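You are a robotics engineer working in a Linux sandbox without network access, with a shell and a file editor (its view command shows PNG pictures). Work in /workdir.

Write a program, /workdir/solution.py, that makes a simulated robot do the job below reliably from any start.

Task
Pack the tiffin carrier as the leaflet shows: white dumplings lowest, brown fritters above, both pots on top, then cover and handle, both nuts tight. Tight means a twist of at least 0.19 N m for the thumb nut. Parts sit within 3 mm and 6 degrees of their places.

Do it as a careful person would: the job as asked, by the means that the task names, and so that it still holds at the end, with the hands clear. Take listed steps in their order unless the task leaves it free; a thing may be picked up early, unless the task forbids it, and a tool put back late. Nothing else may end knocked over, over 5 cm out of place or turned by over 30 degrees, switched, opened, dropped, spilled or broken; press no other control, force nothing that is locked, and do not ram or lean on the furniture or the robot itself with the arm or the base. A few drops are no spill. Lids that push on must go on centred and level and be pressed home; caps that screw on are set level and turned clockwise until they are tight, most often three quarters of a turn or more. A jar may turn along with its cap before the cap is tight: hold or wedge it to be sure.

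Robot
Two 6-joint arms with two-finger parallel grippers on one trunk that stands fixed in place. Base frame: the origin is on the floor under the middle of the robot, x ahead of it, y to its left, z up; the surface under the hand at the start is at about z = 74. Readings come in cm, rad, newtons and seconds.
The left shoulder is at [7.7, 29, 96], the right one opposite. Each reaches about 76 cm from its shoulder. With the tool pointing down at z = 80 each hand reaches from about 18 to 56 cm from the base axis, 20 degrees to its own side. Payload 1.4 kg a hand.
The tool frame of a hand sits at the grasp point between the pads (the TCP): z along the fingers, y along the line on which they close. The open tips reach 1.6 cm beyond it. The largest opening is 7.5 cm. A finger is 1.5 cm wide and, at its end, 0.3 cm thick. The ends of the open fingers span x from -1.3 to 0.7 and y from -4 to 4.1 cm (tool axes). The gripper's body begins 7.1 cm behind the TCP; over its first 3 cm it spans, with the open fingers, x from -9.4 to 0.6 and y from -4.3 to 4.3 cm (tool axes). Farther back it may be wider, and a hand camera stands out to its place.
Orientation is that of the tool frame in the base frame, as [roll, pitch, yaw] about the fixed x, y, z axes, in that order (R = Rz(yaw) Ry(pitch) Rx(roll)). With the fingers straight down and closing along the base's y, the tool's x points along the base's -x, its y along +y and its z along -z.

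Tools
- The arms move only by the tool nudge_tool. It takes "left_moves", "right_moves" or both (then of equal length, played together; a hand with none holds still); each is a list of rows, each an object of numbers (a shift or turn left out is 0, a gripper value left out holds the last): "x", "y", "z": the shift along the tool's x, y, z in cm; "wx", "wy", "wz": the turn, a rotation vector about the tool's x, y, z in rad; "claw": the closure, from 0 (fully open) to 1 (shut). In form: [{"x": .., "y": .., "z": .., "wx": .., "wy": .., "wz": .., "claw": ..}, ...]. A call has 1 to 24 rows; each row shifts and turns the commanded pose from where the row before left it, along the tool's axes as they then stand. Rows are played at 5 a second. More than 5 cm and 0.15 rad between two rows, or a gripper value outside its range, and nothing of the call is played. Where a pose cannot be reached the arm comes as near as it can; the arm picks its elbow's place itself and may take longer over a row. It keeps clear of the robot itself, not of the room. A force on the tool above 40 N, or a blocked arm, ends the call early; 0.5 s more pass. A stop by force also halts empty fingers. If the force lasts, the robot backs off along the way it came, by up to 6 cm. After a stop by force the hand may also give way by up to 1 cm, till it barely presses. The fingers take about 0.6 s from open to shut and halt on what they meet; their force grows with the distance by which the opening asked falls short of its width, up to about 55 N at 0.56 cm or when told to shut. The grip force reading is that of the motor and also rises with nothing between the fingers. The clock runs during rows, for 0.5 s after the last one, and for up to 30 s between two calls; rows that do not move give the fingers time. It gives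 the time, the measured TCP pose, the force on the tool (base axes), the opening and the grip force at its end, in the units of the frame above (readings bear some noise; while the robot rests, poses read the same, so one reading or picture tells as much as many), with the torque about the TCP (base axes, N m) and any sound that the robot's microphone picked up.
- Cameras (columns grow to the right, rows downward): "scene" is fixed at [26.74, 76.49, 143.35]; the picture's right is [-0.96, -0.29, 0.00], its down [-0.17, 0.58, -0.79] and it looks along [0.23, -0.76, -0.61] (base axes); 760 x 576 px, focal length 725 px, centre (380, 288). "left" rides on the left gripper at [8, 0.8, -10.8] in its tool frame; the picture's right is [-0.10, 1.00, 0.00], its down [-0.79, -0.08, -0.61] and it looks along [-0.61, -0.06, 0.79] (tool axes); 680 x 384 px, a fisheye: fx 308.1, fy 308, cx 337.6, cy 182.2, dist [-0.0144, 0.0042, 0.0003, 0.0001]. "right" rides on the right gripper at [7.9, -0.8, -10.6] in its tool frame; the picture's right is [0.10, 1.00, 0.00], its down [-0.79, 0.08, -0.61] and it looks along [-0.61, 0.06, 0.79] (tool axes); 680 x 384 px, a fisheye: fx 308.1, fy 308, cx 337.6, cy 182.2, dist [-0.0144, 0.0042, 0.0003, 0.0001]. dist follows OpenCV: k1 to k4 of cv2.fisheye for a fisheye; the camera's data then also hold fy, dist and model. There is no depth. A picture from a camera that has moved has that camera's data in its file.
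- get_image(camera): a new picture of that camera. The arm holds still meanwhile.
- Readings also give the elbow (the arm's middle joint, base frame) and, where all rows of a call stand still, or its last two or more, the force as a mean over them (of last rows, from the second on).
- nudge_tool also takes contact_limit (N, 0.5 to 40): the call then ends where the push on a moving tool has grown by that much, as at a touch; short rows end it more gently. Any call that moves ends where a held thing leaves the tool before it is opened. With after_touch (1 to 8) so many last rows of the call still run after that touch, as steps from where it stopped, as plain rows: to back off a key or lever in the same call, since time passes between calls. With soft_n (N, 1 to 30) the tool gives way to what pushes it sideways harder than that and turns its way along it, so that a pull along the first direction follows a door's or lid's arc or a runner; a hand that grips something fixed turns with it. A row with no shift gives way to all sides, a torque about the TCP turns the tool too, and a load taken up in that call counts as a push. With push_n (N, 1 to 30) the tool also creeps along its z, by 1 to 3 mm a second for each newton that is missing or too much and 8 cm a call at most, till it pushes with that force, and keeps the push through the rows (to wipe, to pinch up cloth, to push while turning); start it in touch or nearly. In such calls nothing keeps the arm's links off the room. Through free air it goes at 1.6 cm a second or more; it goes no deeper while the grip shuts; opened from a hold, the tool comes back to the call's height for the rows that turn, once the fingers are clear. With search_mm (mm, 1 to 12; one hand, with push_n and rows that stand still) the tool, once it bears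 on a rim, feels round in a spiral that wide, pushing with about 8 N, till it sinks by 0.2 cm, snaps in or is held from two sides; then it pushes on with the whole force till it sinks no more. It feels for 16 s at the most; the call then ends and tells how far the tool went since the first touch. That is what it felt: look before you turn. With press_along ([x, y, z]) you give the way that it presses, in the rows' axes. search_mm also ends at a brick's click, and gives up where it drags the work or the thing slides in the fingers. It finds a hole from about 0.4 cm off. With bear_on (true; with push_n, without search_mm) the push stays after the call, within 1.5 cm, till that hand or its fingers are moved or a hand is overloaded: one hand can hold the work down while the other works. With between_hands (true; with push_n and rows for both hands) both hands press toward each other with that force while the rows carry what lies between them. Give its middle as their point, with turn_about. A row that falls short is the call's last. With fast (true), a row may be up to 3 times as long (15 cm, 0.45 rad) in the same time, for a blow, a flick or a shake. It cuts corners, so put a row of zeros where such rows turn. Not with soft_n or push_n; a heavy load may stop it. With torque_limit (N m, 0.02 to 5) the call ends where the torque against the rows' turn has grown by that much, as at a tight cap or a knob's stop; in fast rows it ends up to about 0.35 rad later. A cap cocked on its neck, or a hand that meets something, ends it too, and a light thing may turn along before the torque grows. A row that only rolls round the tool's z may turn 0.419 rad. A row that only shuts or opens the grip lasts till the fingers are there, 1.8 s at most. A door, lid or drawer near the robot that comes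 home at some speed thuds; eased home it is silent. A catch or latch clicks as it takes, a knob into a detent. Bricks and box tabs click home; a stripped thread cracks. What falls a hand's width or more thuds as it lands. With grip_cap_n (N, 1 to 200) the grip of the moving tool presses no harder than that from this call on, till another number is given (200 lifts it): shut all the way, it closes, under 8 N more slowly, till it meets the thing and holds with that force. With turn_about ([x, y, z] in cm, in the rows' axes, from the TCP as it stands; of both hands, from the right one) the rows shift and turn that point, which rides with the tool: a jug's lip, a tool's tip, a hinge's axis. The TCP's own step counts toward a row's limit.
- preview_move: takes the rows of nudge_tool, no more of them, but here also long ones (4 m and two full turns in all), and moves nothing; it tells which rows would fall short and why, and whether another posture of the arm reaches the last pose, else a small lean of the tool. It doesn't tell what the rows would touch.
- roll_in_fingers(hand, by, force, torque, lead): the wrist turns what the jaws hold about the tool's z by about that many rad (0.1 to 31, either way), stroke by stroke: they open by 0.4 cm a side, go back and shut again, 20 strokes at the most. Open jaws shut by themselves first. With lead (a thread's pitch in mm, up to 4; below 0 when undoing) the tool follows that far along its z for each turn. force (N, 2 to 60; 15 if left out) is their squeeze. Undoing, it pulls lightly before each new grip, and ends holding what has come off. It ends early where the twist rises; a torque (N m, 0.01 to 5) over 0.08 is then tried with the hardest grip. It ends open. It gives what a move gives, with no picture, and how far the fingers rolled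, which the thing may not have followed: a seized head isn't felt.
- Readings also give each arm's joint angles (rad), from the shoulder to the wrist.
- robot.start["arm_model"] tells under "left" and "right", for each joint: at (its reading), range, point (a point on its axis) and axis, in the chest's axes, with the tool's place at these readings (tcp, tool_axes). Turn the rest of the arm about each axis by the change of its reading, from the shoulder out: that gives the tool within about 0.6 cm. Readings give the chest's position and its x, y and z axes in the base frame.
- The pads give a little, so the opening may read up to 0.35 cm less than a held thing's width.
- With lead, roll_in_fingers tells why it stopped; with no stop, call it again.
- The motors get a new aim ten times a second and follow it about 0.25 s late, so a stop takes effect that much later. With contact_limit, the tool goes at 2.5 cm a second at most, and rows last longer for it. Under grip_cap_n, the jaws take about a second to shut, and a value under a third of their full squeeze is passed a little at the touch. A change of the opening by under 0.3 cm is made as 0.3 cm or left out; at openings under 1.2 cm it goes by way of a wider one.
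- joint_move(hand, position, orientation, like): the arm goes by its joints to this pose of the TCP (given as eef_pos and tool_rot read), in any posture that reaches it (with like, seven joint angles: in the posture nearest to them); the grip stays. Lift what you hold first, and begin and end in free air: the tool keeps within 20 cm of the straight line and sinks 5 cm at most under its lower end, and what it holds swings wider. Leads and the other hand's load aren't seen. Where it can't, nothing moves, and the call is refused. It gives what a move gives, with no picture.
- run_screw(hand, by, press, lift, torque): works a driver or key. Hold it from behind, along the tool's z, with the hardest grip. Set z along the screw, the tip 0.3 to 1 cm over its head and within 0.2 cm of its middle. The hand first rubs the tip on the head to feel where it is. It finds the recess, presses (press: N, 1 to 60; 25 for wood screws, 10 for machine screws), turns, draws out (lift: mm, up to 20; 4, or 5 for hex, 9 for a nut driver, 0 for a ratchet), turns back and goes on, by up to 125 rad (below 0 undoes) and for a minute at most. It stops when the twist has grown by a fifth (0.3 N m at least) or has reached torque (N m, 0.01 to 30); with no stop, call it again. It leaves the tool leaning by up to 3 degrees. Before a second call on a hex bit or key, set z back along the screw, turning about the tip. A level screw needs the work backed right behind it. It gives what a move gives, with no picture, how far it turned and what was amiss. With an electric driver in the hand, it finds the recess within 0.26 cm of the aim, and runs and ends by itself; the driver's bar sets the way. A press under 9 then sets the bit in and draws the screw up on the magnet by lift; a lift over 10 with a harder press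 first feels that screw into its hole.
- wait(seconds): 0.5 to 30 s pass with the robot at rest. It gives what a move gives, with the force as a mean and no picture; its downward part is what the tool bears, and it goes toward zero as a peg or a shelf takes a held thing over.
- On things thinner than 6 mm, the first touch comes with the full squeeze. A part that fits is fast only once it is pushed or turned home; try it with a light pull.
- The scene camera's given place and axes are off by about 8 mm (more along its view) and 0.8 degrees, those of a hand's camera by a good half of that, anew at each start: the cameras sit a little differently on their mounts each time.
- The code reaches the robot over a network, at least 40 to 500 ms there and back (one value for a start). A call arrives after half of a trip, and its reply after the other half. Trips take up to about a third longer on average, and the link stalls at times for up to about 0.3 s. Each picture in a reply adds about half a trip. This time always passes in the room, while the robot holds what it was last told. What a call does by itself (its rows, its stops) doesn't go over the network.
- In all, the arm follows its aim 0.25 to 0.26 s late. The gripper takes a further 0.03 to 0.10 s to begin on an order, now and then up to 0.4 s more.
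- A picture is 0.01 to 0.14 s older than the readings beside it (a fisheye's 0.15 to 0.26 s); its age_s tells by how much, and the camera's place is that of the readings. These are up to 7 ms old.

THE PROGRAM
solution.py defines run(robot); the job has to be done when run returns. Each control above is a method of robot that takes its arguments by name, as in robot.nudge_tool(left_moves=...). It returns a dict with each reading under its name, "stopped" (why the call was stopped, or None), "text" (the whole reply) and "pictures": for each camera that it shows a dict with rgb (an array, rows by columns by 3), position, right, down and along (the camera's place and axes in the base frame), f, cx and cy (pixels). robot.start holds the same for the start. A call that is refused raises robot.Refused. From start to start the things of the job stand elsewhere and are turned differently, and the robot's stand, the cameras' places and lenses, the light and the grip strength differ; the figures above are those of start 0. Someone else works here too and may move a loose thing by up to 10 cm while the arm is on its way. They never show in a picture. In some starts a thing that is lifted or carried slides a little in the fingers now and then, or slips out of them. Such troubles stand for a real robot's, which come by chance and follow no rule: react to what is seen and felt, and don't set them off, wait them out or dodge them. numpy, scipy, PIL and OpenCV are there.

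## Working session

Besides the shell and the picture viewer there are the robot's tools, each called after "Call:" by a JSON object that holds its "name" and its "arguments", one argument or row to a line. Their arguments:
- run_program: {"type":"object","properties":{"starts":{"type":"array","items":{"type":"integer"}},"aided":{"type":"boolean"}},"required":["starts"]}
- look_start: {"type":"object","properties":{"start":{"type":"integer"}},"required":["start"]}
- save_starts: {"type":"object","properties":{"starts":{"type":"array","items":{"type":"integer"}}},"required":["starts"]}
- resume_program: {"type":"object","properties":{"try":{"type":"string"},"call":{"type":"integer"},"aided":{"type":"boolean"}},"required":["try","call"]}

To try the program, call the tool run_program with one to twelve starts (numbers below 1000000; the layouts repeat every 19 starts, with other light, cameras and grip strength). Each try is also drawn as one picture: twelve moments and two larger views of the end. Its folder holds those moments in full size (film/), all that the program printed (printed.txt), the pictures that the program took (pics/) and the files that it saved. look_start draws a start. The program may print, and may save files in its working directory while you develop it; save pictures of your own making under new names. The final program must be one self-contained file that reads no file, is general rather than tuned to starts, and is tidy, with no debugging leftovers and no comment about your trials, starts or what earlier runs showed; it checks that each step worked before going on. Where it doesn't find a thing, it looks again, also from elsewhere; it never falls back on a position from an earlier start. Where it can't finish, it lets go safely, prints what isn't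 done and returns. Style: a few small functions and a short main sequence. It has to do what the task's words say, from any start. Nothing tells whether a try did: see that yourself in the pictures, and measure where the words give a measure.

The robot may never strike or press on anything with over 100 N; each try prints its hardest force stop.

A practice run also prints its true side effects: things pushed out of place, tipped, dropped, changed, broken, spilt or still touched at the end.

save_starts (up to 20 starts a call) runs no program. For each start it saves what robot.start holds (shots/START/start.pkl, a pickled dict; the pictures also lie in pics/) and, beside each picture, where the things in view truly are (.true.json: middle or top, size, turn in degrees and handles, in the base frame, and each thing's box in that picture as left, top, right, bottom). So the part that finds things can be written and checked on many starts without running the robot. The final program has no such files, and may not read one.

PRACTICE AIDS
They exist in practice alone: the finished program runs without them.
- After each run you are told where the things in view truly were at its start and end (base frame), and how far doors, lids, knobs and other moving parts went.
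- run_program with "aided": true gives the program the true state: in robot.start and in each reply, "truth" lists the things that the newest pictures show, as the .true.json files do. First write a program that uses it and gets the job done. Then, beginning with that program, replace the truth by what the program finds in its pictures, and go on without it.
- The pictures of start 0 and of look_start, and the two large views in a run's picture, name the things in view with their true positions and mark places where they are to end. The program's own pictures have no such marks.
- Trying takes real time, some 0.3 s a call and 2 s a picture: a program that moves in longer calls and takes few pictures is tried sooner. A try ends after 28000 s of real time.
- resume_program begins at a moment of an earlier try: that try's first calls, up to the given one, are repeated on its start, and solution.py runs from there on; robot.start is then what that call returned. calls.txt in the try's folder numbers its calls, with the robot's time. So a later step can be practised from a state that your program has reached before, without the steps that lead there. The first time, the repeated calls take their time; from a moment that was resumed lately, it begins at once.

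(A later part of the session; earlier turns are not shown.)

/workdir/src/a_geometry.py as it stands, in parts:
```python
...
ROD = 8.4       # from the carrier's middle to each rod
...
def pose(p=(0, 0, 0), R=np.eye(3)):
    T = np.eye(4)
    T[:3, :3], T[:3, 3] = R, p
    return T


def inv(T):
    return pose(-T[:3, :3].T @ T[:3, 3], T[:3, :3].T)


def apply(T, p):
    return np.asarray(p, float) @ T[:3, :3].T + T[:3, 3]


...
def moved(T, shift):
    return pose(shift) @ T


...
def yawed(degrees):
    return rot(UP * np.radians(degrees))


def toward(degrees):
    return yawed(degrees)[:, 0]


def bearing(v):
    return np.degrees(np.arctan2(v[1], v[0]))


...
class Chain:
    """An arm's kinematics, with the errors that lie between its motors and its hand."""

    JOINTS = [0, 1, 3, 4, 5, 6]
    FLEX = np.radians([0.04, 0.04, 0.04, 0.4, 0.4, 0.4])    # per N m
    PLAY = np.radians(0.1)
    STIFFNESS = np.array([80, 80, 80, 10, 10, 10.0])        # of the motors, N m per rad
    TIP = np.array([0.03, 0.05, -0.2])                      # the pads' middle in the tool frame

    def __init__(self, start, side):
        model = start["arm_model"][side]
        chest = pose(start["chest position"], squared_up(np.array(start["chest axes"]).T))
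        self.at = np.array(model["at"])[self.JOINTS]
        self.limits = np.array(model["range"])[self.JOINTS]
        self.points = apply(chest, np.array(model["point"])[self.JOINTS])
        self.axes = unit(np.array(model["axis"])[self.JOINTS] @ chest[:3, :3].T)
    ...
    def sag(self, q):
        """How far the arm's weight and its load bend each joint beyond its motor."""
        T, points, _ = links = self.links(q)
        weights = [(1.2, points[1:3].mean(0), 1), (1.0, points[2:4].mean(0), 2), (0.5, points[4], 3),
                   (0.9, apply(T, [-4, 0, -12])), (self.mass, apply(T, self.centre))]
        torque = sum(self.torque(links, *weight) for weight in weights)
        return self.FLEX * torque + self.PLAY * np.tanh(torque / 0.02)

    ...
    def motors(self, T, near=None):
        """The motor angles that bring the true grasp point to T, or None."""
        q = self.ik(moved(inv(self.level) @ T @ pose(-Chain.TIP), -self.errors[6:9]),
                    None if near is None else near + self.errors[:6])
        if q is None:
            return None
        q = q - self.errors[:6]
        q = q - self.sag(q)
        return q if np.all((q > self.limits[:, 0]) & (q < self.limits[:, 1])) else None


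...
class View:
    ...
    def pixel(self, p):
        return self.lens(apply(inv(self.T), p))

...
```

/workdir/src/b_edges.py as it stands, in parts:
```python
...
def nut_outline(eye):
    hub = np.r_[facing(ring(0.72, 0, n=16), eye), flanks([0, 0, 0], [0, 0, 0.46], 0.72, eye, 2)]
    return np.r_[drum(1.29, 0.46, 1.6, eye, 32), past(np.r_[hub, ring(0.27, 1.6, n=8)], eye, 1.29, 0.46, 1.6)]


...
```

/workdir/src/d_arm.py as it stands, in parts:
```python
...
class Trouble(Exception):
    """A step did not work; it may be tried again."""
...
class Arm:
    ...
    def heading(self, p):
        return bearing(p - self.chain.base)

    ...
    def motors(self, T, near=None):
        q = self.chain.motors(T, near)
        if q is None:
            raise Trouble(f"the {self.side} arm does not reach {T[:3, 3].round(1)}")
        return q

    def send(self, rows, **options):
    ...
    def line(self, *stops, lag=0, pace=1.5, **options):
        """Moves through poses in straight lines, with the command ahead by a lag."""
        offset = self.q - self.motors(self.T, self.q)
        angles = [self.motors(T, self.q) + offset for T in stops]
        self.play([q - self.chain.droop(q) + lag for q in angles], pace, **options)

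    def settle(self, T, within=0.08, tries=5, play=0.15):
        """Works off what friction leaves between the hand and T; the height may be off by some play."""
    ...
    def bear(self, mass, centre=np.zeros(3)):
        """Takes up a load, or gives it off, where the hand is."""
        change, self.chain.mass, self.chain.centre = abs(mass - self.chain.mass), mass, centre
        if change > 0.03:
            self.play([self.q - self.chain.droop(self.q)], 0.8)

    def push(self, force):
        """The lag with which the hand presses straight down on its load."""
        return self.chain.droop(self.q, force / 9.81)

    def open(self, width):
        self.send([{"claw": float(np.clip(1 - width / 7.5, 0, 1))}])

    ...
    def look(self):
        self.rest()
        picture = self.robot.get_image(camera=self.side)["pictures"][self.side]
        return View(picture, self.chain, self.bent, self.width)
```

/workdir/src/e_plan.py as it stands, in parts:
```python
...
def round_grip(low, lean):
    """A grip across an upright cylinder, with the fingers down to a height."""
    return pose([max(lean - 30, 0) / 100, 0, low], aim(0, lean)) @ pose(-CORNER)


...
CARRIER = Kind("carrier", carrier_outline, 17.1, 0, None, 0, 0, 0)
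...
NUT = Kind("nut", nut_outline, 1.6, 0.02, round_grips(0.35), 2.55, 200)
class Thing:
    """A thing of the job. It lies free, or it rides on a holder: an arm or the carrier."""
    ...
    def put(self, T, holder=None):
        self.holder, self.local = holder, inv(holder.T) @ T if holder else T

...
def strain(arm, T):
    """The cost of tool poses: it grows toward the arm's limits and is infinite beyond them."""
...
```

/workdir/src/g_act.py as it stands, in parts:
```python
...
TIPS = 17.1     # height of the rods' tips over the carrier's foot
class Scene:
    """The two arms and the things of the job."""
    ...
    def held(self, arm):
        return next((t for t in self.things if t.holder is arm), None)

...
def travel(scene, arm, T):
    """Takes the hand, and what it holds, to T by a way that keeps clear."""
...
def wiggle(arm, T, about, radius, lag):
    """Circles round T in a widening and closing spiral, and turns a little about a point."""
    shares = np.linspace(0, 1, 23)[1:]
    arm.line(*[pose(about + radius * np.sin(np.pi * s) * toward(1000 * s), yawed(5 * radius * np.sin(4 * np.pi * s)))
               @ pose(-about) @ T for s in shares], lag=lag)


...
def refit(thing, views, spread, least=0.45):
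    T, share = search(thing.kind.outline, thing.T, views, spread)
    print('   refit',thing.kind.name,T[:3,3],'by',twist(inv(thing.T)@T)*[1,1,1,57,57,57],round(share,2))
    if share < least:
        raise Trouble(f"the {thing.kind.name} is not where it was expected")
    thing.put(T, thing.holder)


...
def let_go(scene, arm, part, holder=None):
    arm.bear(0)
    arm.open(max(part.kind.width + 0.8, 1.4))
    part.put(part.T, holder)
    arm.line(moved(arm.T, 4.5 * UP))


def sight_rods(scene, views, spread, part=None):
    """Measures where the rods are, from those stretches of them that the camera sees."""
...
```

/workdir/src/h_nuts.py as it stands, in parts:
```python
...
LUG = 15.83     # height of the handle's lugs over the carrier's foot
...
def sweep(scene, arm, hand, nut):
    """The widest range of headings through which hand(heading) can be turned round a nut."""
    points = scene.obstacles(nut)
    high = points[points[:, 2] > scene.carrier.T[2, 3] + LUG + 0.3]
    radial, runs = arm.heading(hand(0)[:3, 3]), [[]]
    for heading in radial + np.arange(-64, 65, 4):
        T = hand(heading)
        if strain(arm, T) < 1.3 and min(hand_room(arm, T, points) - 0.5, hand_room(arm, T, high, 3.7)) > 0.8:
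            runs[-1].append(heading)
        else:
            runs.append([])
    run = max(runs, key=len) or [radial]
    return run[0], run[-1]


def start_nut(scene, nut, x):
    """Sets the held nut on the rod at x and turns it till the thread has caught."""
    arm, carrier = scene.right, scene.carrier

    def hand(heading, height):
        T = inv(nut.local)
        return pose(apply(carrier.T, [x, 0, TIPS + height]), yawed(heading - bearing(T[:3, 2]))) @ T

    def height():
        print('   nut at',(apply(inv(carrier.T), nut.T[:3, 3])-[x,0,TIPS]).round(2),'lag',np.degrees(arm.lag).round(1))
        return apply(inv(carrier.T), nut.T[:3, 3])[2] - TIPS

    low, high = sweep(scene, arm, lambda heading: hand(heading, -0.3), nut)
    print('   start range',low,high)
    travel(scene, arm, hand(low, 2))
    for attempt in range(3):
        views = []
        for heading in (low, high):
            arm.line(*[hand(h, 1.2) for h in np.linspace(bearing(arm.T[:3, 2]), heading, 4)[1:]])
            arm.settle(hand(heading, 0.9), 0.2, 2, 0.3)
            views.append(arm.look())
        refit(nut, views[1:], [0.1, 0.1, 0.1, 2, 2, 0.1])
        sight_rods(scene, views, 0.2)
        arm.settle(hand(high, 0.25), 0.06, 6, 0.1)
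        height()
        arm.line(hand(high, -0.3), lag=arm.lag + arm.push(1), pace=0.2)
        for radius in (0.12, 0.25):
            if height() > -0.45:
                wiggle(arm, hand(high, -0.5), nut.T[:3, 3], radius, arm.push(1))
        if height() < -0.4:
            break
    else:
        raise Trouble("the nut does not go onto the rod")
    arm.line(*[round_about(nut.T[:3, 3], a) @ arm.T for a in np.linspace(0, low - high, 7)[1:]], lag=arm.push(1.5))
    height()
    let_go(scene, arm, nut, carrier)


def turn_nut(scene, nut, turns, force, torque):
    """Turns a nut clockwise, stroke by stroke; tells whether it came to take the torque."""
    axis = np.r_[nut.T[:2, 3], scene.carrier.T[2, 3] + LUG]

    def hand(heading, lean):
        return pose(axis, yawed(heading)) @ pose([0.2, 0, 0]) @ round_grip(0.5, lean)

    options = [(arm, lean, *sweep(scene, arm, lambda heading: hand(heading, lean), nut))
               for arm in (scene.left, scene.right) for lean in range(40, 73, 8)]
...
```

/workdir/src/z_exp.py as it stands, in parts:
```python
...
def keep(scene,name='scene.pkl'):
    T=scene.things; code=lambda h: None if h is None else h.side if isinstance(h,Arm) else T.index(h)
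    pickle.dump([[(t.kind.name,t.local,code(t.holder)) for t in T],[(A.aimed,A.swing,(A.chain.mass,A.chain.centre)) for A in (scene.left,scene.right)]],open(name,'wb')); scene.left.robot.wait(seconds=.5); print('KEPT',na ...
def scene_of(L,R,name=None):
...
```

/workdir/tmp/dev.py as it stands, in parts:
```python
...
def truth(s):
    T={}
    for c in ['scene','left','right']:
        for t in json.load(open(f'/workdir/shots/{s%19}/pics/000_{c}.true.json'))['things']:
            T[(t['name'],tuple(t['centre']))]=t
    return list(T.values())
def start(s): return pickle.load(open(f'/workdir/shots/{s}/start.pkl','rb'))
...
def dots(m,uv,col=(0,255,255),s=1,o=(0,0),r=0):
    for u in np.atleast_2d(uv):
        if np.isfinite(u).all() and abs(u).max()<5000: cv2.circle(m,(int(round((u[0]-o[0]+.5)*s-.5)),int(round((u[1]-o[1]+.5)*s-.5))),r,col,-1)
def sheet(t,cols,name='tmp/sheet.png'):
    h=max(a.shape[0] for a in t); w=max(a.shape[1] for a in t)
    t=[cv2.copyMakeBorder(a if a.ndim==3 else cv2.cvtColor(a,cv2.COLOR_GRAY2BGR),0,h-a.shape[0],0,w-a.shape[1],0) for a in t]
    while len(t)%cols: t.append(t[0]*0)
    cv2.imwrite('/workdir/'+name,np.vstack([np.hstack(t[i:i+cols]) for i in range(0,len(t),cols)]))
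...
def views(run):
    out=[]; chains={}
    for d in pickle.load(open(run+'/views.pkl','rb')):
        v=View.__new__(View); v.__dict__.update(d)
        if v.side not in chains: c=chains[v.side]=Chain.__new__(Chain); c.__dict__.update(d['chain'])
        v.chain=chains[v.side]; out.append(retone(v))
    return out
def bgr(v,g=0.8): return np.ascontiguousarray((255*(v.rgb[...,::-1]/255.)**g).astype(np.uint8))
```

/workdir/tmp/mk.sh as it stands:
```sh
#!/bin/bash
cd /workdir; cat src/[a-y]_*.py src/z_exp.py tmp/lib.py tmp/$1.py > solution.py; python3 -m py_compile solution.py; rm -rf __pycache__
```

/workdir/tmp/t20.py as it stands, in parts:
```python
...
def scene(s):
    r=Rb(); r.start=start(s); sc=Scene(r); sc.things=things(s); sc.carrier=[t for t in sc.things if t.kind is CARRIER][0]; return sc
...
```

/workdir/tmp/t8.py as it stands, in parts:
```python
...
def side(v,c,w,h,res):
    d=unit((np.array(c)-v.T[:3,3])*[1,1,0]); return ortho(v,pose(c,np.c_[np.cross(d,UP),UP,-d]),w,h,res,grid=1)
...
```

```bash
cd /workdir; cat > tmp/t34.py <<'EOF'
exec(open('tmp/dev.py').read())
class Rb: start=start(0)
E=pickle.load(open('tmp/err0.pkl','rb'))
for s in range(19):
    t=[t for t in truth(s) if t['name'].startswith('tiff')][0]; sc=Scene(Rb); sc.carrier=C=Thing(CARRIER,pose([*t['centre'][:2],74],yawed(t['yaw'])))
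    line=f'{s} {t["centre"][:2]} '
    for x,arm in((ROD,sc.right),(-ROD,sc.right),(-ROD,sc.left)):
        line+=' | '+arm.side[0]
        for lean in (44,48,52,56,60):
            axis=apply(C.T,[x,0,TIPS+1.2]); r=arm.heading(axis); T=pose(axis,yawed(r))@round_grip(.35,lean); q=arm.chain.motors(T)
            line+=f' {np.degrees(q[2]) if q is not None else 0:3.0f}/{float(strain(arm,T)):.1f}'
    print(line)
for f in sorted(glob.glob('shots/*/start.pkl'))[:20]:
    st=pickle.load(open(f,'rb')); print(f, Chain(st,'right').base, Chain(st,'left').base,st['chest position'])
EOF
python3 tmp/t34.py
```

```text
0 [65.3, -10.2]  | r  49/0.5  60/0.1  69/0.0  76/0.0  83/0.0 | r   0/inf  38/0.9  52/0.4  61/0.1  69/0.0 | l   0/inf   0/inf  38/0.9  52/0.4  61/0.1
1 [63.5, -18.2]  | r  57/0.2  67/0.1  75/0.0  81/0.0  88/0.0 | r  65/0.1  74/0.0  81/0.0  87/0.0  93/0.0 | l   0/inf   0/inf   0/inf  38/0.9  51/0.4
2 [51.5, 3.7]  | r  89/0.0  96/0.0 101/0.0 107/0.0 111/0.0 | r  46/0.6  58/0.2  67/0.0  74/0.0  81/0.0 | l 100/0.0 105/0.0 111/0.0 116/0.0 120/0.0
3 [51.1, -13.9]  | r 109/0.0 114/0.0 119/0.0 124/0.0 128/0.0 | r  91/0.0  97/0.0 103/0.0 108/0.0 113/0.0 | l  69/0.0  77/0.0  84/0.0  90/0.0  96/0.0
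4 [51.9, -15.1]  | r 104/0.0 109/0.0 114/0.0 119/0.0 124/0.0 | r  95/0.0 100/0.0 106/0.0 111/0.0 116/0.0 | l  68/0.1  75/0.0  82/0.0  89/0.0  94/0.0
5 [57.0, -10.7]  | r  90/0.0  96/0.0 101/0.0 107/0.0 112/0.0 | r  68/0.1  75/0.0  82/0.0  89/0.0  94/0.0 | l  56/0.3  65/0.1  73/0.0  80/0.0  86/0.0
6 [65.0, -6.9]  | r  48/0.5  59/0.2  68/0.0  75/0.0  82/0.0 | r   0/inf   0/inf  42/0.7  54/0.3  63/0.1 | l   0/inf  37/0.9  51/0.4  61/0.1  69/0.0
7 [52.0, -12.8]  | r 106/0.0 111/0.0 116/0.0 121/0.0 126/0.0 | r  87/0.0  93/0.0  99/0.0 105/0.0 110/0.0 | l  69/0.0  77/0.0  84/0.0  90/0.0  95/0.0
8 [66.6, -10.8]  | r  45/0.6  57/0.2  66/0.1  74/0.0  81/0.0 | r   0/inf   0/inf  41/0.8  53/0.3  62/0.1 | l   0/inf   0/inf   0/inf  36/0.9  49/0.4
9 [58.5, -13.5]  | r  91/0.0  97/0.0 103/0.0 108/0.0 113/0.0 | r  61/0.1  70/0.0  77/0.0  84/0.0  90/0.0 | l   0/inf  40/0.8  53/0.3  63/0.1  70/0.0
10 [61.5, -9.4]  | r  76/0.0  83/0.0  89/0.0  95/0.0 100/0.0 | r  34/inf  49/0.4  60/0.1  68/0.0  76/0.0 | l   0/inf  42/0.7  55/0.3  64/0.1  71/0.0
11 [65.3, -15.4]  | r  59/0.2  68/0.0  76/0.0  83/0.0  89/0.0 | r  31/inf  48/0.5  59/0.2  68/0.0  75/0.0 | l   0/inf   0/inf   0/inf   0/inf  38/0.9
12 [65.0, -13.0]  | r  58/0.2  67/0.1  75/0.0  82/0.0  88/0.0 | r  25/inf  45/0.6  57/0.2  66/0.1  73/0.0 | l   0/inf   0/inf   0/inf  39/0.8  52/0.4
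13 [54.5, -7.7]  | r  95/0.0 101/0.0 106/0.0 111/0.0 116/0.0 | r  70/0.0  78/0.0  85/0.0  91/0.0  96/0.0 | l  73/0.0  81/0.0  87/0.0  93/0.0  99/0.0
14 [53.2, -12.1]  | r 103/0.0 109/0.0 114/0.0 119/0.0 124/0.0 | r  81/0.0  88/0.0  94/0.0  99/0.0 105/0.0 | l  65/0.1  73/0.0  80/0.0  87/0.0  92/0.0
15 [53.3, -11.2]  | r 106/0.0 112/0.0 117/0.0 121/0.0 126/0.0 | r  75/0.0  82/0.0  88/0.0  94/0.0 100/0.0 | l  60/0.2  69/0.0  77/0.0  83/0.0  89/0.0
16 [57.4, -8.2]  | r  84/0.0  90/0.0  96/0.0 102/0.0 107/0.0 | r  63/0.1  72/0.0  79/0.0  85/0.0  91/0.0 | l  64/0.1  72/0.0  80/0.0  86/0.0  92/0.0
17 [58.3, -1.8]  | r  75/0.0  82/0.0  88/0.0  94/0.0 100/0.0 | r  31/inf  48/0.5  59/0.2  68/0.0  75/0.0 | l  72/0.0  80/0.0  86/0.0  92/0.0  98/0.0
18 [54.4, -7.6]  | r  99/0.0 105/0.0 110/0.0 115/0.0 120/0.0 | r  65/0.1  73/0.0  80/0.0  87/0.0  92/0.0 | l  68/0.1  76/0.0  83/0.0  89/0.0  94/0.0
shots/0/start.pkl [  6.   -29.99  91.91] [ 6.   30.01 91.91] [-0.0, 0.01, 96.0]
shots/1/start.pkl [  6.01 -30.    91.9 ] [ 5.99 30.   91.9 ] [-0.0, 0.0, 95.99]
shots/10/start.pkl [  6.   -30.    91.91] [ 6.   30.   91.91] [0.0, -0.0, 96.0]
shots/11/start.pkl [  6.01 -30.01  91.9 ] [ 6.01 29.99 91.9 ] [0.01, -0.01, 95.99]
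shots/12/start.pkl [  5.99 -30.    91.91] [ 5.99 30.   91.91] [-0.01, -0.0, 96.0]
shots/13/start.pkl [  6.01 -29.99  91.93] [ 6.01 30.01 91.93] [0.01, 0.01, 96.02]
shots/14/start.pkl [  5.99 -30.01  91.89] [ 5.99 29.99 91.89] [-0.01, -0.01, 95.98]
shots/15/start.pkl [  6.   -29.98  91.91] [ 6.   30.02 91.91] [-0.0, 0.02, 96.0]
shots/16/start.pkl [  5.98 -30.    91.92] [ 5.98 30.   91.92] [-0.02, -0.0, 96.01]
shots/17/start.pkl [  6.01 -30.    91.93] [ 5.99 30.   91.93] [-0.0, -0.0, 96.02]
shots/18/start.pkl [  5.99 -30.    91.91] [ 5.99 30.   91.91] [-0.01, 0.0, 96.0]
shots/2/start.pkl [  6.01 -30.    91.92] [ 5.99 30.   91.92] [-0.0, -0.0, 96.01]
shots/3/start.pkl [  6.02 -30.    91.91] [ 6.   30.   91.91] [0.01, 0.0, 96.0]
shots/4/start.pkl [  6.   -30.01  91.9 ] [ 6.   29.99 91.9 ] [0.0, -0.01, 95.99]
shots/5/start.pkl [  6.01 -29.99  91.9 ] [ 5.99 30.01 91.9 ] [-0.0, 0.01, 95.99]
shots/6/start.pkl [  5.99 -30.    91.93] [ 5.99 30.   91.93] [-0.01, 0.0, 96.02]
shots/7/start.pkl [  6.02 -29.99  91.92] [ 6.   30.01 91.92] [0.01, 0.01, 96.01]
shots/8/start.pkl [  5.99 -30.    91.9 ] [ 5.99 30.   91.9 ] [-0.01, -0.0, 95.99]
shots/9/start.pkl [  6.   -29.99  91.91] [ 6.   30.01 91.91] [0.0, 0.01, 96.0]
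```

```bash
cd /workdir; python3 - <<'EOF'
s=open('src/a_geometry.py').read()
s=s.replace('''        return q if np.all((q > self.limits[:, 0]) & (q < self.limits[:, 1])) else None''','''        return q if q[2] > self.STRETCHED and np.all((q > self.limits[:, 0]) & (q < self.limits[:, 1])) else None''')
s=s.replace('''    TIP = np.array(''','''    STRETCHED = np.radians(30)                              # the least bend of the elbow
    TIP = np.array(''')
open('src/a_geometry.py','w').write(s)
s=open('src/d_arm.py').read()
s=s.replace('''        q = self.chain.motors(T, near)
        if q is None:
            raise Trouble(f"the {self.side} arm does not reach {T[:3, 3].round(1)}")
        return q
''','''        """The motor angles for a pose, which is drawn in if it lies just beyond the arm's reach."""
        for back in (0, 0.4, 0.8, 1.4, 2, 3, 4.5):
            q = self.chain.motors(moved(T, -back * toward(self.heading(T[:3, 3]))), near)
            if q is not None:
                return q
        raise Trouble(f"the {self.side} arm does not reach {T[:3, 3].round(1)}")
''')
s=s.replace('offset = self.q - self.motors(self.T, self.q)','offset = self.q - self.bent + self.chain.sag(self.bent)')
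open('src/d_arm.py','w').write(s)
s=open('src/h_nuts.py').read()
a=s.index('def start_nut'); b=s.index('def turn_nut')
s=s[:a]+'''def start_nut(scene, nut, x):
    """Slides the held nut onto the tip of the rod at x."""
    arm, carrier = scene.right, scene.carrier

    def hand(height, heading):
        T = inv(nut.local)
        return pose(apply(carrier.T, [x, 0, TIPS + height]), yawed(heading - bearing(T[:3, 2]))) @ T

    def height():
        print('   nut at',(apply(inv(carrier.T), nut.T[:3, 3])-[x,0,TIPS]).round(2),'lag',np.degrees(arm.lag).round(1))
        return apply(inv(carrier.T), nut.T[:3, 3])[2] - TIPS

    heading = np.mean(sweep(scene, arm, lambda heading: hand(1, heading), nut))
    print('   start heading',heading)
    travel(scene, arm, moved(hand(2, heading), -2 * toward(heading)))
    for attempt in range(3):
        arm.line(hand(1.2, heading))
        arm.settle(hand(0.9, heading), 0.2, 2, 0.3)
        view = arm.look()
        refit(nut, [view], [0.1, 0.1, 0.1, 2, 2, 0.1])
        sight_rods(scene, [view], 0.15)
        arm.line(hand(0.4, heading), lag=arm.lag)
        arm.settle(hand(0.25, heading), 0.06, 6, 0.1)
        height()
        arm.line(hand(-0.3, heading), lag=arm.lag + arm.push(1), pace=0.2)
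        for radius in (0.12, 0.25):
            if height() > -0.45:
                wiggle(arm, hand(-0.5, heading), nut.T[:3, 3], radius, arm.push(1))
        if height() < -0.4:
            arm.look()
            return let_go(scene, arm, nut, carrier)
    raise Trouble("the nut does not go onto the rod")


'''+s[b:]
s=s.replace('strain(arm, T) < 1.3','strain(arm, T) < 1')
open('src/h_nuts.py','w').write(s)
EOF
cat > tmp/x15.py <<'EOF'

SHOW=['tiffin','carrying']; NEAR=25
def main(robot,L,R):
    sc=scene_of(L,R,'035_start0/s9.pkl'); C=sc.carrier; B=sc.held(R)
    start_nut(sc,B,-ROD); keep(sc,'s10.pkl')
    arm=turn_nut(sc,B,7.5,20,.3); keep(sc,'s11.pkl')
    if arm: arm.look()
EOF
tmp/mk.sh x15
```

```text
(no output)
```

Call:
{"name": "resume_program", "arguments": {
  "try": "035_start0",
  "call": 469,
  "aided": true
}}

```text
start 0: the program ran to its end; ended at 750 s after 29 calls; force stops 0; side effects: none; picture: runs/037_start0/film.png
truly, at the start (base frame, cm): tiffin carrier middle [65.3, -10.2, 82.5], turned -83.0 degrees; four-well tier middle [70.2, 28.3, 77.4], turned -128.0 degrees; rice dumpling middle [50.7, 2.0, 76.4], turned 171.0 degrees; rice dumpling middle [48.7, -6.4, 76.4], turned -90.0 degrees; rice dumpling middle [51.7, -13.1, 76.4], turned 3.0 degrees; rice dumpling middle [48.7, -19.2, 76.4], turned -90.0 degrees; four-well tier middle [46.2, 24.5, 77.5], turned -86.0 degrees; unniyappam fritter middle [39.7, 1.5, 76.4], turned 55.0 degrees; unniyappam fritter middle [42.3, -6.4, 76.4], turned -90.0 degrees; unniyappam fritter middle [42.3, -12.8, 76.4], turned -90.0 degrees; unniyappam fritter middle [39.7, -18.2, 76.4], turned 85.0 degrees; two-well tier middle [67.1, -50.5, 77.5], turned -131.0 degrees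; chutney pot middle [68.8, 9.4, 77.0], turned -74.0 degrees; chutney pot middle [58.3, 5.4, 76.5], turned -28.0 degrees; carrier cover middle [42.8, -45.3, 76.4], turned 105.0 degrees; carrying handle middle [60.1, -30.3, 78.0], turned 0.0 degrees
truly, at the end (base frame, cm): tiffin carrier middle [64.7, -10.8, 82.5], turned -89.0 degrees; four-well tier middle [64.6, -10.9, 81.7], turned 91.0 degrees; rice dumpling middle [50.7, 2.0, 76.4], turned 171.0 degrees; rice dumpling middle [48.7, -6.4, 76.4], turned -90.0 degrees; rice dumpling middle [51.7, -13.1, 76.4], turned 3.0 degrees; rice dumpling middle [48.7, -19.2, 76.4], turned -90.0 degrees; four-well tier middle [64.6, -10.8, 77.1], turned -89.0 degrees; unniyappam fritter middle [39.7, 1.5, 76.4], turned 55.0 degrees; unniyappam fritter middle [42.3, -6.4, 76.4], turned -90.0 degrees; unniyappam fritter middle [42.3, -12.8, 76.4], turned -90.0 degrees; unniyappam fritter middle [39.7, -18.2, 76.4], turned 85.0 degrees; two-well tier middle [64.7, -10.9, 86.3], turned -89.0 degrees; chutney pot middle [68.8, 9.4, 77.0], turned -74.0 degrees; chutney pot middle [58.3, 5.4, 76.5], turned -28.0 degrees; carrier cover middle [64.8, -10.9, 89.8], turned 91.0 degrees; carrying handle middle [64.8, -10.8, 92.2], turned 91.0 degrees
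```

```bash
cd /workdir; cat runs/037_start0/out.txt | cut -c1-250
```

```text
   start heading 9.584269526022158
snap 0 call 7 start_nut right [63.94 -2.34 93.96] w 2.59 [('tiffin ca', [64.7, -10.9, 82.5], -90.0, 0), ('carrying ', [64.8, -10.8, 92.2], 90.0, 0)]
   refit nut [64.71 -2.26 92.03] by [-0.01 -0.    0.02  0.3  -0.07  0.  ] 0.7
   rods by [ 0.15  0.01  0.   -0.    0.   -0.05] 0.5 36
   nut at [0.   0.09 0.56] lag [ 0.  -0.6  0.7 -0.7  0.2  0.4]
   nut at [-0.01  0.08 -0.09] lag [ 0.   0.   0.9  0.7 -0.   0.2]
   nut at [-0.14  0.21 -0.66] lag [-0.1 -0.4  1.5  0.7 -0.5 -0. ]
   nut at [-0.14  0.21 -0.66] lag [-0.1 -0.4  1.5  0.7 -0.5 -0. ]
snap 1 call 18 start_nut right [64.16 -2.39 92.33] w 2.59 [('tiffin ca', [64.7, -10.8, 82.5], -89.0, 0), ('carrying ', [64.8, -10.8, 92.2], 91.0, 0)]
KEPT s10.pkl at call 21
   strokes left 72 -73.27753296380503 14.72246703619497
snap 2 call 29 turn_nut left [63.87 -2.53 94.92] w 3.68 [('tiffin ca', [64.7, -10.8, 82.5], -89.0, 0), ('carrying ', [64.8, -10.8, 92.2], 91.0, 0)]
   refit nut [64.43 -2.38 89.89] by [-0.17 -0.02  0.05  0.02 -0.09  0.  ] 0.42
Traceback (most recent call last):
  File "solution.py", line 1245, in run
    try: main(*setup(robot,START))
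         ~~~~^^^^^^^^^^^^^^^^^^^^^
  File "solution.py", line 1287, in main
    arm=turn_nut(sc,B,7.5,20,.3); keep(sc,'s11.pkl')
  File "solution.py", line 1151, in turn_nut
    refit(nut, [arm.look()], [0.3, 0.3, 0.15, 0.5, 0.5, 0.1])
    ~~~~~^^^^^^^^^^^^^^^^^^^^^^^^^^^^^^^^^^^^^^^^^^^^^^^^^^^^
  File "solution.py", line 917, in refit
    raise Trouble(f"the {thing.kind.name} is not where it was expected")
<run_path>.Trouble: the nut is not where it was expected
```

```bash
cd /workdir; cat tmp/vz.py; cat > tmp/t35.py <<'EOF'
exec(open('tmp/dev.py').read())
V=views('runs/037_start0'); t=[]
for v,p in zip(V,([64.71,-2.26,91.5],[64.6,-2.3,90.5],[64.5,-2.3,90.5])):
    u=v.pixel(np.array(p)).round().astype(int); m=bgr(v); o=(u[0]-75,u[1]-70)
    m=cv2.resize(cv2.copyMakeBorder(m,100,100,100,100,0)[o[1]+100:o[1]+240,o[0]+100:o[0]+250],None,fx=3,fy=3,interpolation=cv2.INTER_CUBIC); t.append(m)
v=V[2]; T=pose([64.43,-2.38,89.89]); m=t[2].copy(); dots(m,v.pixel(apply(T,nut_outline(apply(inv(T),v.T[:3,3]))[:,:3])),s=3,o=o,r=1); t.append(m)
sheet(t,2)
EOF
python3 tmp/t35.py
```

```text
exec(open('tmp/dev.py').read())
V=views(sys.argv[1]); idx=eval(sys.argv[2]); cols=int(sys.argv[3]); t=[]
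for i in idx:
    v=V[i]; c=v.pixel(apply(v.hand,[.6,0,1.4])).round().astype(int); w=int(sys.argv[4]) if len(sys.argv)>4 else 50
    t.append(label(cv2.resize(bgr(v,.7)[max(0,c[1]-int(1.3*w)):c[1]+int(.8*w),c[0]-w:c[0]+w][::-1,::-1],(300,315),interpolation=cv2.INTER_CUBIC),i))
sheet(t,cols)
```

View /workdir/tmp/sheet.png

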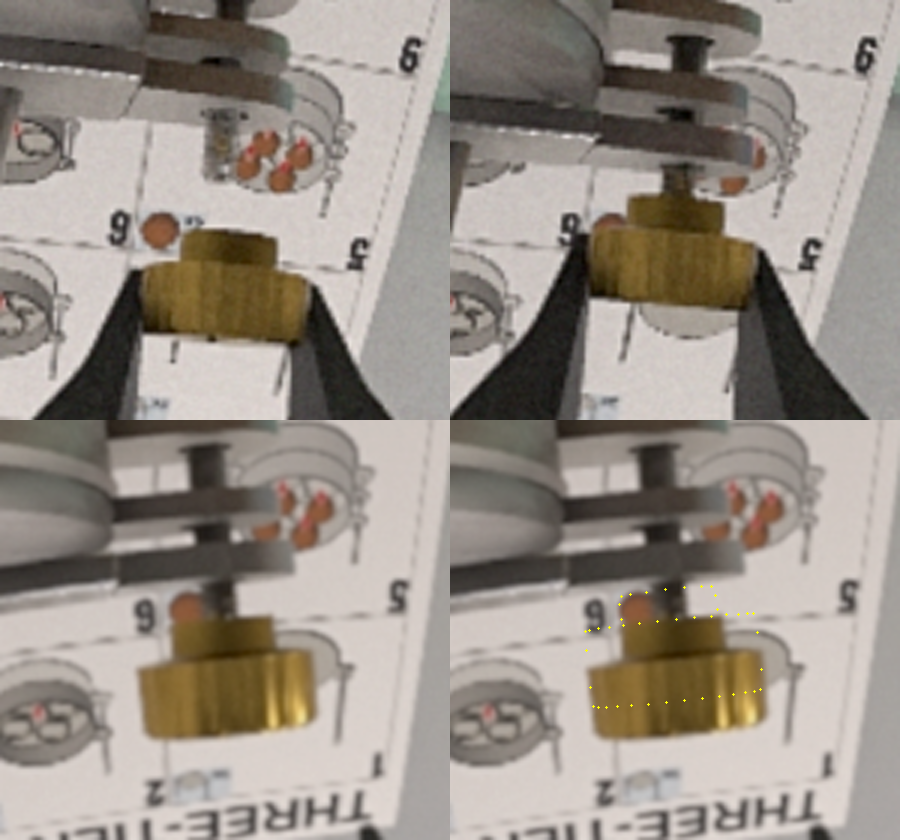

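```bash
cd /workdir; python3 - <<'EOF'
s=open('src/g_act.py').read()
s=s.replace('''    arm.bear(0)
    arm.open(max(part.kind.width + 0.8, 1.4))
    part.put(part.T, holder)
''','''    part.put(part.T, holder)
    arm.bear(0)
    arm.open(max(part.kind.width + 0.8, 1.4))
''')
open('src/g_act.py','w').write(s)
s=open('src/h_nuts.py').read()
s=s.replace("[0.3, 0.3, 0.15, 0.5, 0.5, 0.1])","[0.3, 0.3, 0.3, 0.5, 0.5, 0.1])")
open('src/h_nuts.py','w').write(s)
EOF
cat > tmp/x15.py <<'EOF'

SHOW=['tiffin','carrying']; NEAR=25
def main(robot,L,R):
    sc=scene_of(L,R,'037_start0/s10.pkl'); C=sc.carrier; B=[t for t in sc.things if t.kind is NUT][1]
    B.put(C.T@pose([-ROD,0,LUG+.47]),C)
    arm=turn_nut(sc,B,7.5,20,.3); keep(sc,'s11.pkl')
    if arm: arm.look()
EOF
tmp/mk.sh x15
```

```text
(no output)
```

Call:
{"name": "resume_program", "arguments": {
  "try": "037_start0",
  "call": 490,
  "aided": true
}}

```text
start 0: the program ran to its end; ended at 1185 s after 205 calls; force stops 0; side effects: none; picture: runs/038_start0/film.png
truly, at the start (base frame, cm): tiffin carrier middle [65.3, -10.2, 82.5], turned -83.0 degrees; four-well tier middle [70.2, 28.3, 77.4], turned -128.0 degrees; rice dumpling middle [50.7, 2.0, 76.4], turned 171.0 degrees; rice dumpling middle [48.7, -6.4, 76.4], turned -90.0 degrees; rice dumpling middle [51.7, -13.1, 76.4], turned 3.0 degrees; rice dumpling middle [48.7, -19.2, 76.4], turned -90.0 degrees; four-well tier middle [46.2, 24.5, 77.5], turned -86.0 degrees; unniyappam fritter middle [39.7, 1.5, 76.4], turned 55.0 degrees; unniyappam fritter middle [42.3, -6.4, 76.4], turned -90.0 degrees; unniyappam fritter middle [42.3, -12.8, 76.4], turned -90.0 degrees; unniyappam fritter middle [39.7, -18.2, 76.4], turned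 85.0 degrees; two-well tier middle [67.1, -50.5, 77.5], turned -131.0 degrees; chutney pot middle [68.8, 9.4, 77.0], turned -74.0 degrees; chutney pot middle [58.3, 5.4, 76.5], turned -28.0 degrees; carrier cover middle [42.8, -45.3, 76.4], turned 105.0 degrees; carrying handle middle [60.1, -30.3, 78.0], turned 0.0 degrees
truly, at the end (base frame, cm): tiffin carrier middle [66.2, -9.7, 82.5], turned -102.0 degrees; four-well tier middle [66.1, -9.7, 81.7], turned 78.0 degrees; rice dumpling middle [50.7, 2.0, 76.4], turned 171.0 degrees; rice dumpling middle [48.7, -6.4, 76.4], turned -90.0 degrees; rice dumpling middle [51.7, -13.1, 76.4], turned 3.0 degrees; rice dumpling middle [48.7, -19.2, 76.4], turned -90.0 degrees; four-well tier middle [66.1, -9.6, 77.1], turned -102.0 degrees; unniyappam fritter middle [39.7, 1.5, 76.4], turned 55.0 degrees; unniyappam fritter middle [42.3, -6.4, 76.4], turned -90.0 degrees; unniyappam fritter middle [42.3, -12.8, 76.4], turned -90.0 degrees; unniyappam fritter middle [39.7, -18.2, 76.4], turned 85.0 degrees; two-well tier middle [66.1, -9.7, 86.3], turned -102.0 degrees; chutney pot middle [68.8, 9.4, 77.0], turned -74.0 degrees; chutney pot middle [58.3, 5.4, 76.5], turned -28.0 degrees; carrier cover middle [66.2, -9.7, 89.8], turned 78.0 degrees; carrying handle middle [66.2, -9.8, 92.2], turned 78.0 degrees
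```

```bash
cd /workdir; cat runs/038_start0/out.txt | cut -c1-250
```

```text
   strokes left 72 -73.23613387434166 14.763866125658335
snap 0 call 9 turn_nut left [64.03 -2.62 94.76] w 3.68 [('tiffin ca', [64.7, -10.8, 82.5], -89.0, 0), ('carrying ', [64.8, -10.8, 92.2], 91.0, 0)]
   refit nut [65.01 -2.19 90.44] by [-0.27  0.29  0.19  0.41  0.09 -0.  ] 0.74
20 0 [65.   -2.15 89.78] turned 88.5 F [-4.3, 1.8, 0.3] M [-0.01, -0.09, 0.03] g 16.2 2.62 [-0.3  0.3  0.2  0.8 -0.3 -0.5]
25 1 [64.73 -2.22 89.78] turned 87.8 F [6.1, -2.4, 0.3] M [-0.07, 0.08, 0.03] g 16.4 2.62 [-0.2  0.7 -0.   1.1 -0.9 -0.3]
30 2 [64.55 -2.21 89.78] turned 87.9 F [-10.2, 2.6, -0.4] M [-0.03, -0.13, 0.07] g 16.3 2.62 [-0.2  0.2  0.9  0.2 -0.9  0.2]
snap 1 call 38 turn_nut left [63.8  -2.46 91.33] w 3.71 [('tiffin ca', [64.7, -10.7, 82.5], -88.0, 0), ('carrying ', [64.8, -10.7, 92.2], 92.0, 0)]
   refit nut [64.49 -2.27 90.32] by [ 0.01 -0.04 -0.12  0.03 -0.07  0.  ] 0.54
   gap 0.5372721624904813
40 3 [64.49 -2.27 89.78] turned 88.0 F [-13.9, 4.9, -0.8] M [-0.11, -0.02, 0.13] g 16.4 2.62 [-0.  -0.1  1.4  0.1 -0.5  0. ]
45 4 [64.49 -2.2  89.78] turned 87.8 F [10.2, -3.2, 0.0] M [-0.03, 0.06, 0.04] g 16.6 2.62 [-0.2  0.6  0.2  0.7 -0.9 -0. ]
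51 5 [64.34 -2.18 89.78] turned 87.7 F [-10.2, 3.5, 0.1] M [-0.09, -0.07, 0.04] g 16.5 2.66 [-0.1  0.2  1.   0.1 -1.   0.2]
57 6 [64.33 -2.2  89.78] turned 87.8 F [13.9, -3.6, 1.1] M [0.09, 0.08, -0.01] g 16.7 2.59 [ 0.1 -0.   1.6 -0.2 -0.6 -0.1]
snap 2 call 62 turn_nut left [63.8  -2.29 91.51] w 3.68 [('tiffin ca', [64.7, -10.6, 82.5], -88.0, 0), ('carrying ', [64.7, -10.7, 92.2], 91.0, 0)]
   refit nut [64.47 -2.17 90.23] by [ 0.04 -0.   -0.09  0.02 -0.22 -0.  ] 0.46
   gap 0.4453611014285883
64 7 [64.42 -2.17 89.78] turned 87.7 F [-6.0, 0.9, -0.6] M [-0.12, 0.04, 0.02] g 16.1 2.59 [-0.1  0.3  0.8  0.4 -1.   0. ]
69 8 [64.36 -2.17 89.78] turned 88.1 F [-14.7, 5.0, 0.1] M [-0.01, -0.17, 0.15] g 16.0 2.59 [ 0.  -0.   1.1  0.4 -0.5 -0.1]
75 9 [64.34 -2.18 89.78] turned 87.8 F [-14.2, 3.8, 0.5] M [-0.08, -0.19, 0.07] g 16.6 2.59 [-0.1 -0.   1.   0.3 -0.7  0.2]
80 10 [64.43 -2.22 89.78] turned 87.6 F [-15.9, 4.7, 0.4] M [0.14, -0.05, 0.13] g 17.0 2.59 [ 0.2  0.2  0.6  0.4 -0.8  0.3]
snap 3 call 85 turn_nut left [63.77 -2.26 91.41] w 3.71 [('tiffin ca', [64.7, -10.6, 82.5], -88.0, 0), ('carrying ', [64.8, -10.7, 92.2], 92.0, 0)]
   refit nut [64.53 -2.18 90.16] by [ 0.02  0.02 -0.07  0.01 -0.18 -0.  ] 0.39
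   gap 0.37637121635972903
87 11 [64.49 -2.1  89.78] turned 88.1 F [-11.0, 3.3, 0.1] M [-0.06, -0.12, 0.12] g 16.2 2.59 [-0.2 -0.   1.2  0.2 -0.6  0.1]
93 12 [64.43 -2.16 89.78] turned 87.9 F [9.3, -1.9, 1.1] M [0.0, 0.04, 0.15] g 15.9 2.59 [ 0.2 -0.2  1.7 -0.3 -0.5  0.4]
98 13 [64.53 -2.14 89.78] turned 87.9 F [-14.9, 4.3, -0.4] M [-0.05, -0.05, 0.13] g 15.9 2.59 [-0.2  0.1  0.6  0.9 -0.6  0. ]
103 14 [64.53 -2.14 89.78] turned 88.3 F [-17.5, 5.7, 0.8] M [-0.02, -0.2, 0.02] g 16.3 2.59 [-0.1 -0.2  1.6  0.1 -0.4  0.3]
snap 4 call 109 turn_nut left [63.78 -2.35 91.58] w 3.68 [('tiffin ca', [64.7, -10.6, 82.5], -89.0, 0), ('carrying ', [64.8, -10.7, 92.2], 91.0, 0)]
   refit nut [64.45 -2.11 90.07] by [-0.01  0.04 -0.08 -0.11  0.16 -0.  ] 0.46
   gap 0.2932152019821501
111 15 [64.44 -2.07 89.78] turned 87.9 F [-14.0, 3.8, 0.4] M [-0.09, -0.14, 0.11] g 16.2 2.62 [ 0.1 -0.4  1.8 -0.1 -0.6  0. ]
116 16 [64.54 -2.16 89.78] turned 87.8 F [-10.8, 3.5, 0.3] M [-0.05, -0.04, 0.09] g 16.7 2.62 [ 0.1 -0.4  1.9 -0.5 -0.8  0.4]
122 17 [64.61 -2.11 89.78] turned 88.1 F [2.3, 0.4, 0.9] M [-0.03, -0.06, 0.03] g 15.9 2.62 [ 0.  -0.5  2.1 -0.6 -0.5  0.4]
127 18 [64.66 -2.13 89.78] turned 87.4 F [-8.6, 3.4, -0.2] M [-0.09, 0.01, 0.05] g 16.5 2.66 [ 0.2 -0.1  1.   1.1 -0.8 -0.4]
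snap 5 call 134 turn_nut left [64.15 -2.14 91.14] w 3.65 [('tiffin ca', [65.0, -10.4, 82.5], -91.0, 0), ('carrying ', [65.0, -10.5, 92.2], 89.0, 0)]
   refit nut [64.85 -2.03 89.86] by [ 0.02  0.05 -0.21  0.01 -0.12 -0.  ] 0.49
   gap 0.07822613598547434
136 19 [64.83 -2.06 89.78] turned 87.6 F [-7.8, 3.0, -0.1] M [-0.07, 0.0, 0.08] g 16.2 2.62 [ 0.1 -0.2  1.3  0.5 -0.8 -0.2]
141 20 [64.95 -1.95 89.78] turned 88.2 F [-16.0, 5.1, 0.7] M [0.01, -0.13, 0.13] g 15.8 2.59 [ 0.2 -0.9  2.7 -0.1 -0.   0.2]
146 21 [65.11 -1.9  89.78] turned 87.6 F [-15.6, 4.4, 0.8] M [-0.08, -0.06, 0.17] g 16.8 2.59 [ 0.2 -0.8  2.5  0.  -0.8 -0.1]
152 22 [65.37 -1.92 89.78] turned 87.9 F [8.9, -1.5, 0.6] M [-0.07, 0.06, -0.01] g 16.2 2.59 [ 0.2 -1.   3.3 -0.9 -0.5  0.6]
snap 6 call 159 turn_nut left [64.82 -2.05 91.15] w 3.68 [('tiffin ca', [65.3, -10.2, 82.5], -94.0, 0), ('carrying ', [65.4, -10.3, 92.2], 86.0, 0)]
   refit nut [65.57 -1.86 89.84] by [-0.    0.   -0.02 -0.08  0.1  -0.  ] 0.57
   gap 0.06168937771626304
161 23 [65.55 -1.76 89.78] turned 87.7 F [-0.6, 0.3, 0.1] M [-0.09, 0.0, 0.04] g 16.2 2.59 [ 0.2 -0.9  2.9 -0.4 -0.6  0.4]
166 24 [65.83 -1.79 89.78] turned 87.3 F [14.9, -3.1, 0.3] M [0.16, 0.1, 0.14] g 16.4 2.56 [ 0.2 -0.9  3.  -0.4 -0.9  0.2]
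171 25 [66.18 -1.67 89.78] turned 86.9 F [-15.9, 5.4, 0.0] M [-0.09, 0.01, 0.28] g 16.3 2.59 [-0.  -1.6  4.5 -1.  -1.5 -0.2]
176 26 [66.6  -1.64 89.78] turned 87.1 F [3.7, -2.8, -0.1] M [-0.04, 0.03, 0.06] g 16.0 2.59 [ 0.2 -3.8  8.9 -3.3 -1.   0.5]
snap 7 call 182 turn_nut left [66.68 -2.14 91.92] w 3.68 [('tiffin ca', [65.9, -9.9, 82.5], -100.0, 0), ('carrying ', [65.9, -10.0, 92.2], 80.0, 1)]
   refit nut [67.11 -1.61 89.84] by [ 0.01 -0.11  0.   -0.21 -0.04 -0.  ] 0.59
   gap 0.06201911288617623
184 27 [67.14 -1.65 89.78] turned 86.1 F [-7.6, 1.6, 0.8] M [-0.01, 0.05, 0.06] g 19.4 2.62 [-0.1 -3.   6.6 -1.  -2.2  0.1]
190 28 [67.55 -2.03 89.78] turned 88.6 F [12.5, -4.5, -0.7] M [0.02, 0.15, 0.07] g 0.1 0.0 [-0.1 -3.7  8.5 -3.2  0.   0.3]
196 29 [66.87 -1.9  89.78] turned 87.3 F [-10.8, 3.8, 0.2] M [-0.05, 0.0, 0.13] g 17.6 2.62 [ 0.2 -3.8  8.6 -3.  -0.8 -0.3]
202 30 [67.32 -1.71 89.78] turned 85.3 F [7.1, -4.8, -0.1] M [0.04, 0.01, 0.22] g 17.8 2.59 [-0.1 -4.1  9.2 -1.9 -2.9  0.5]
KEPT s11.pkl at call 205
```

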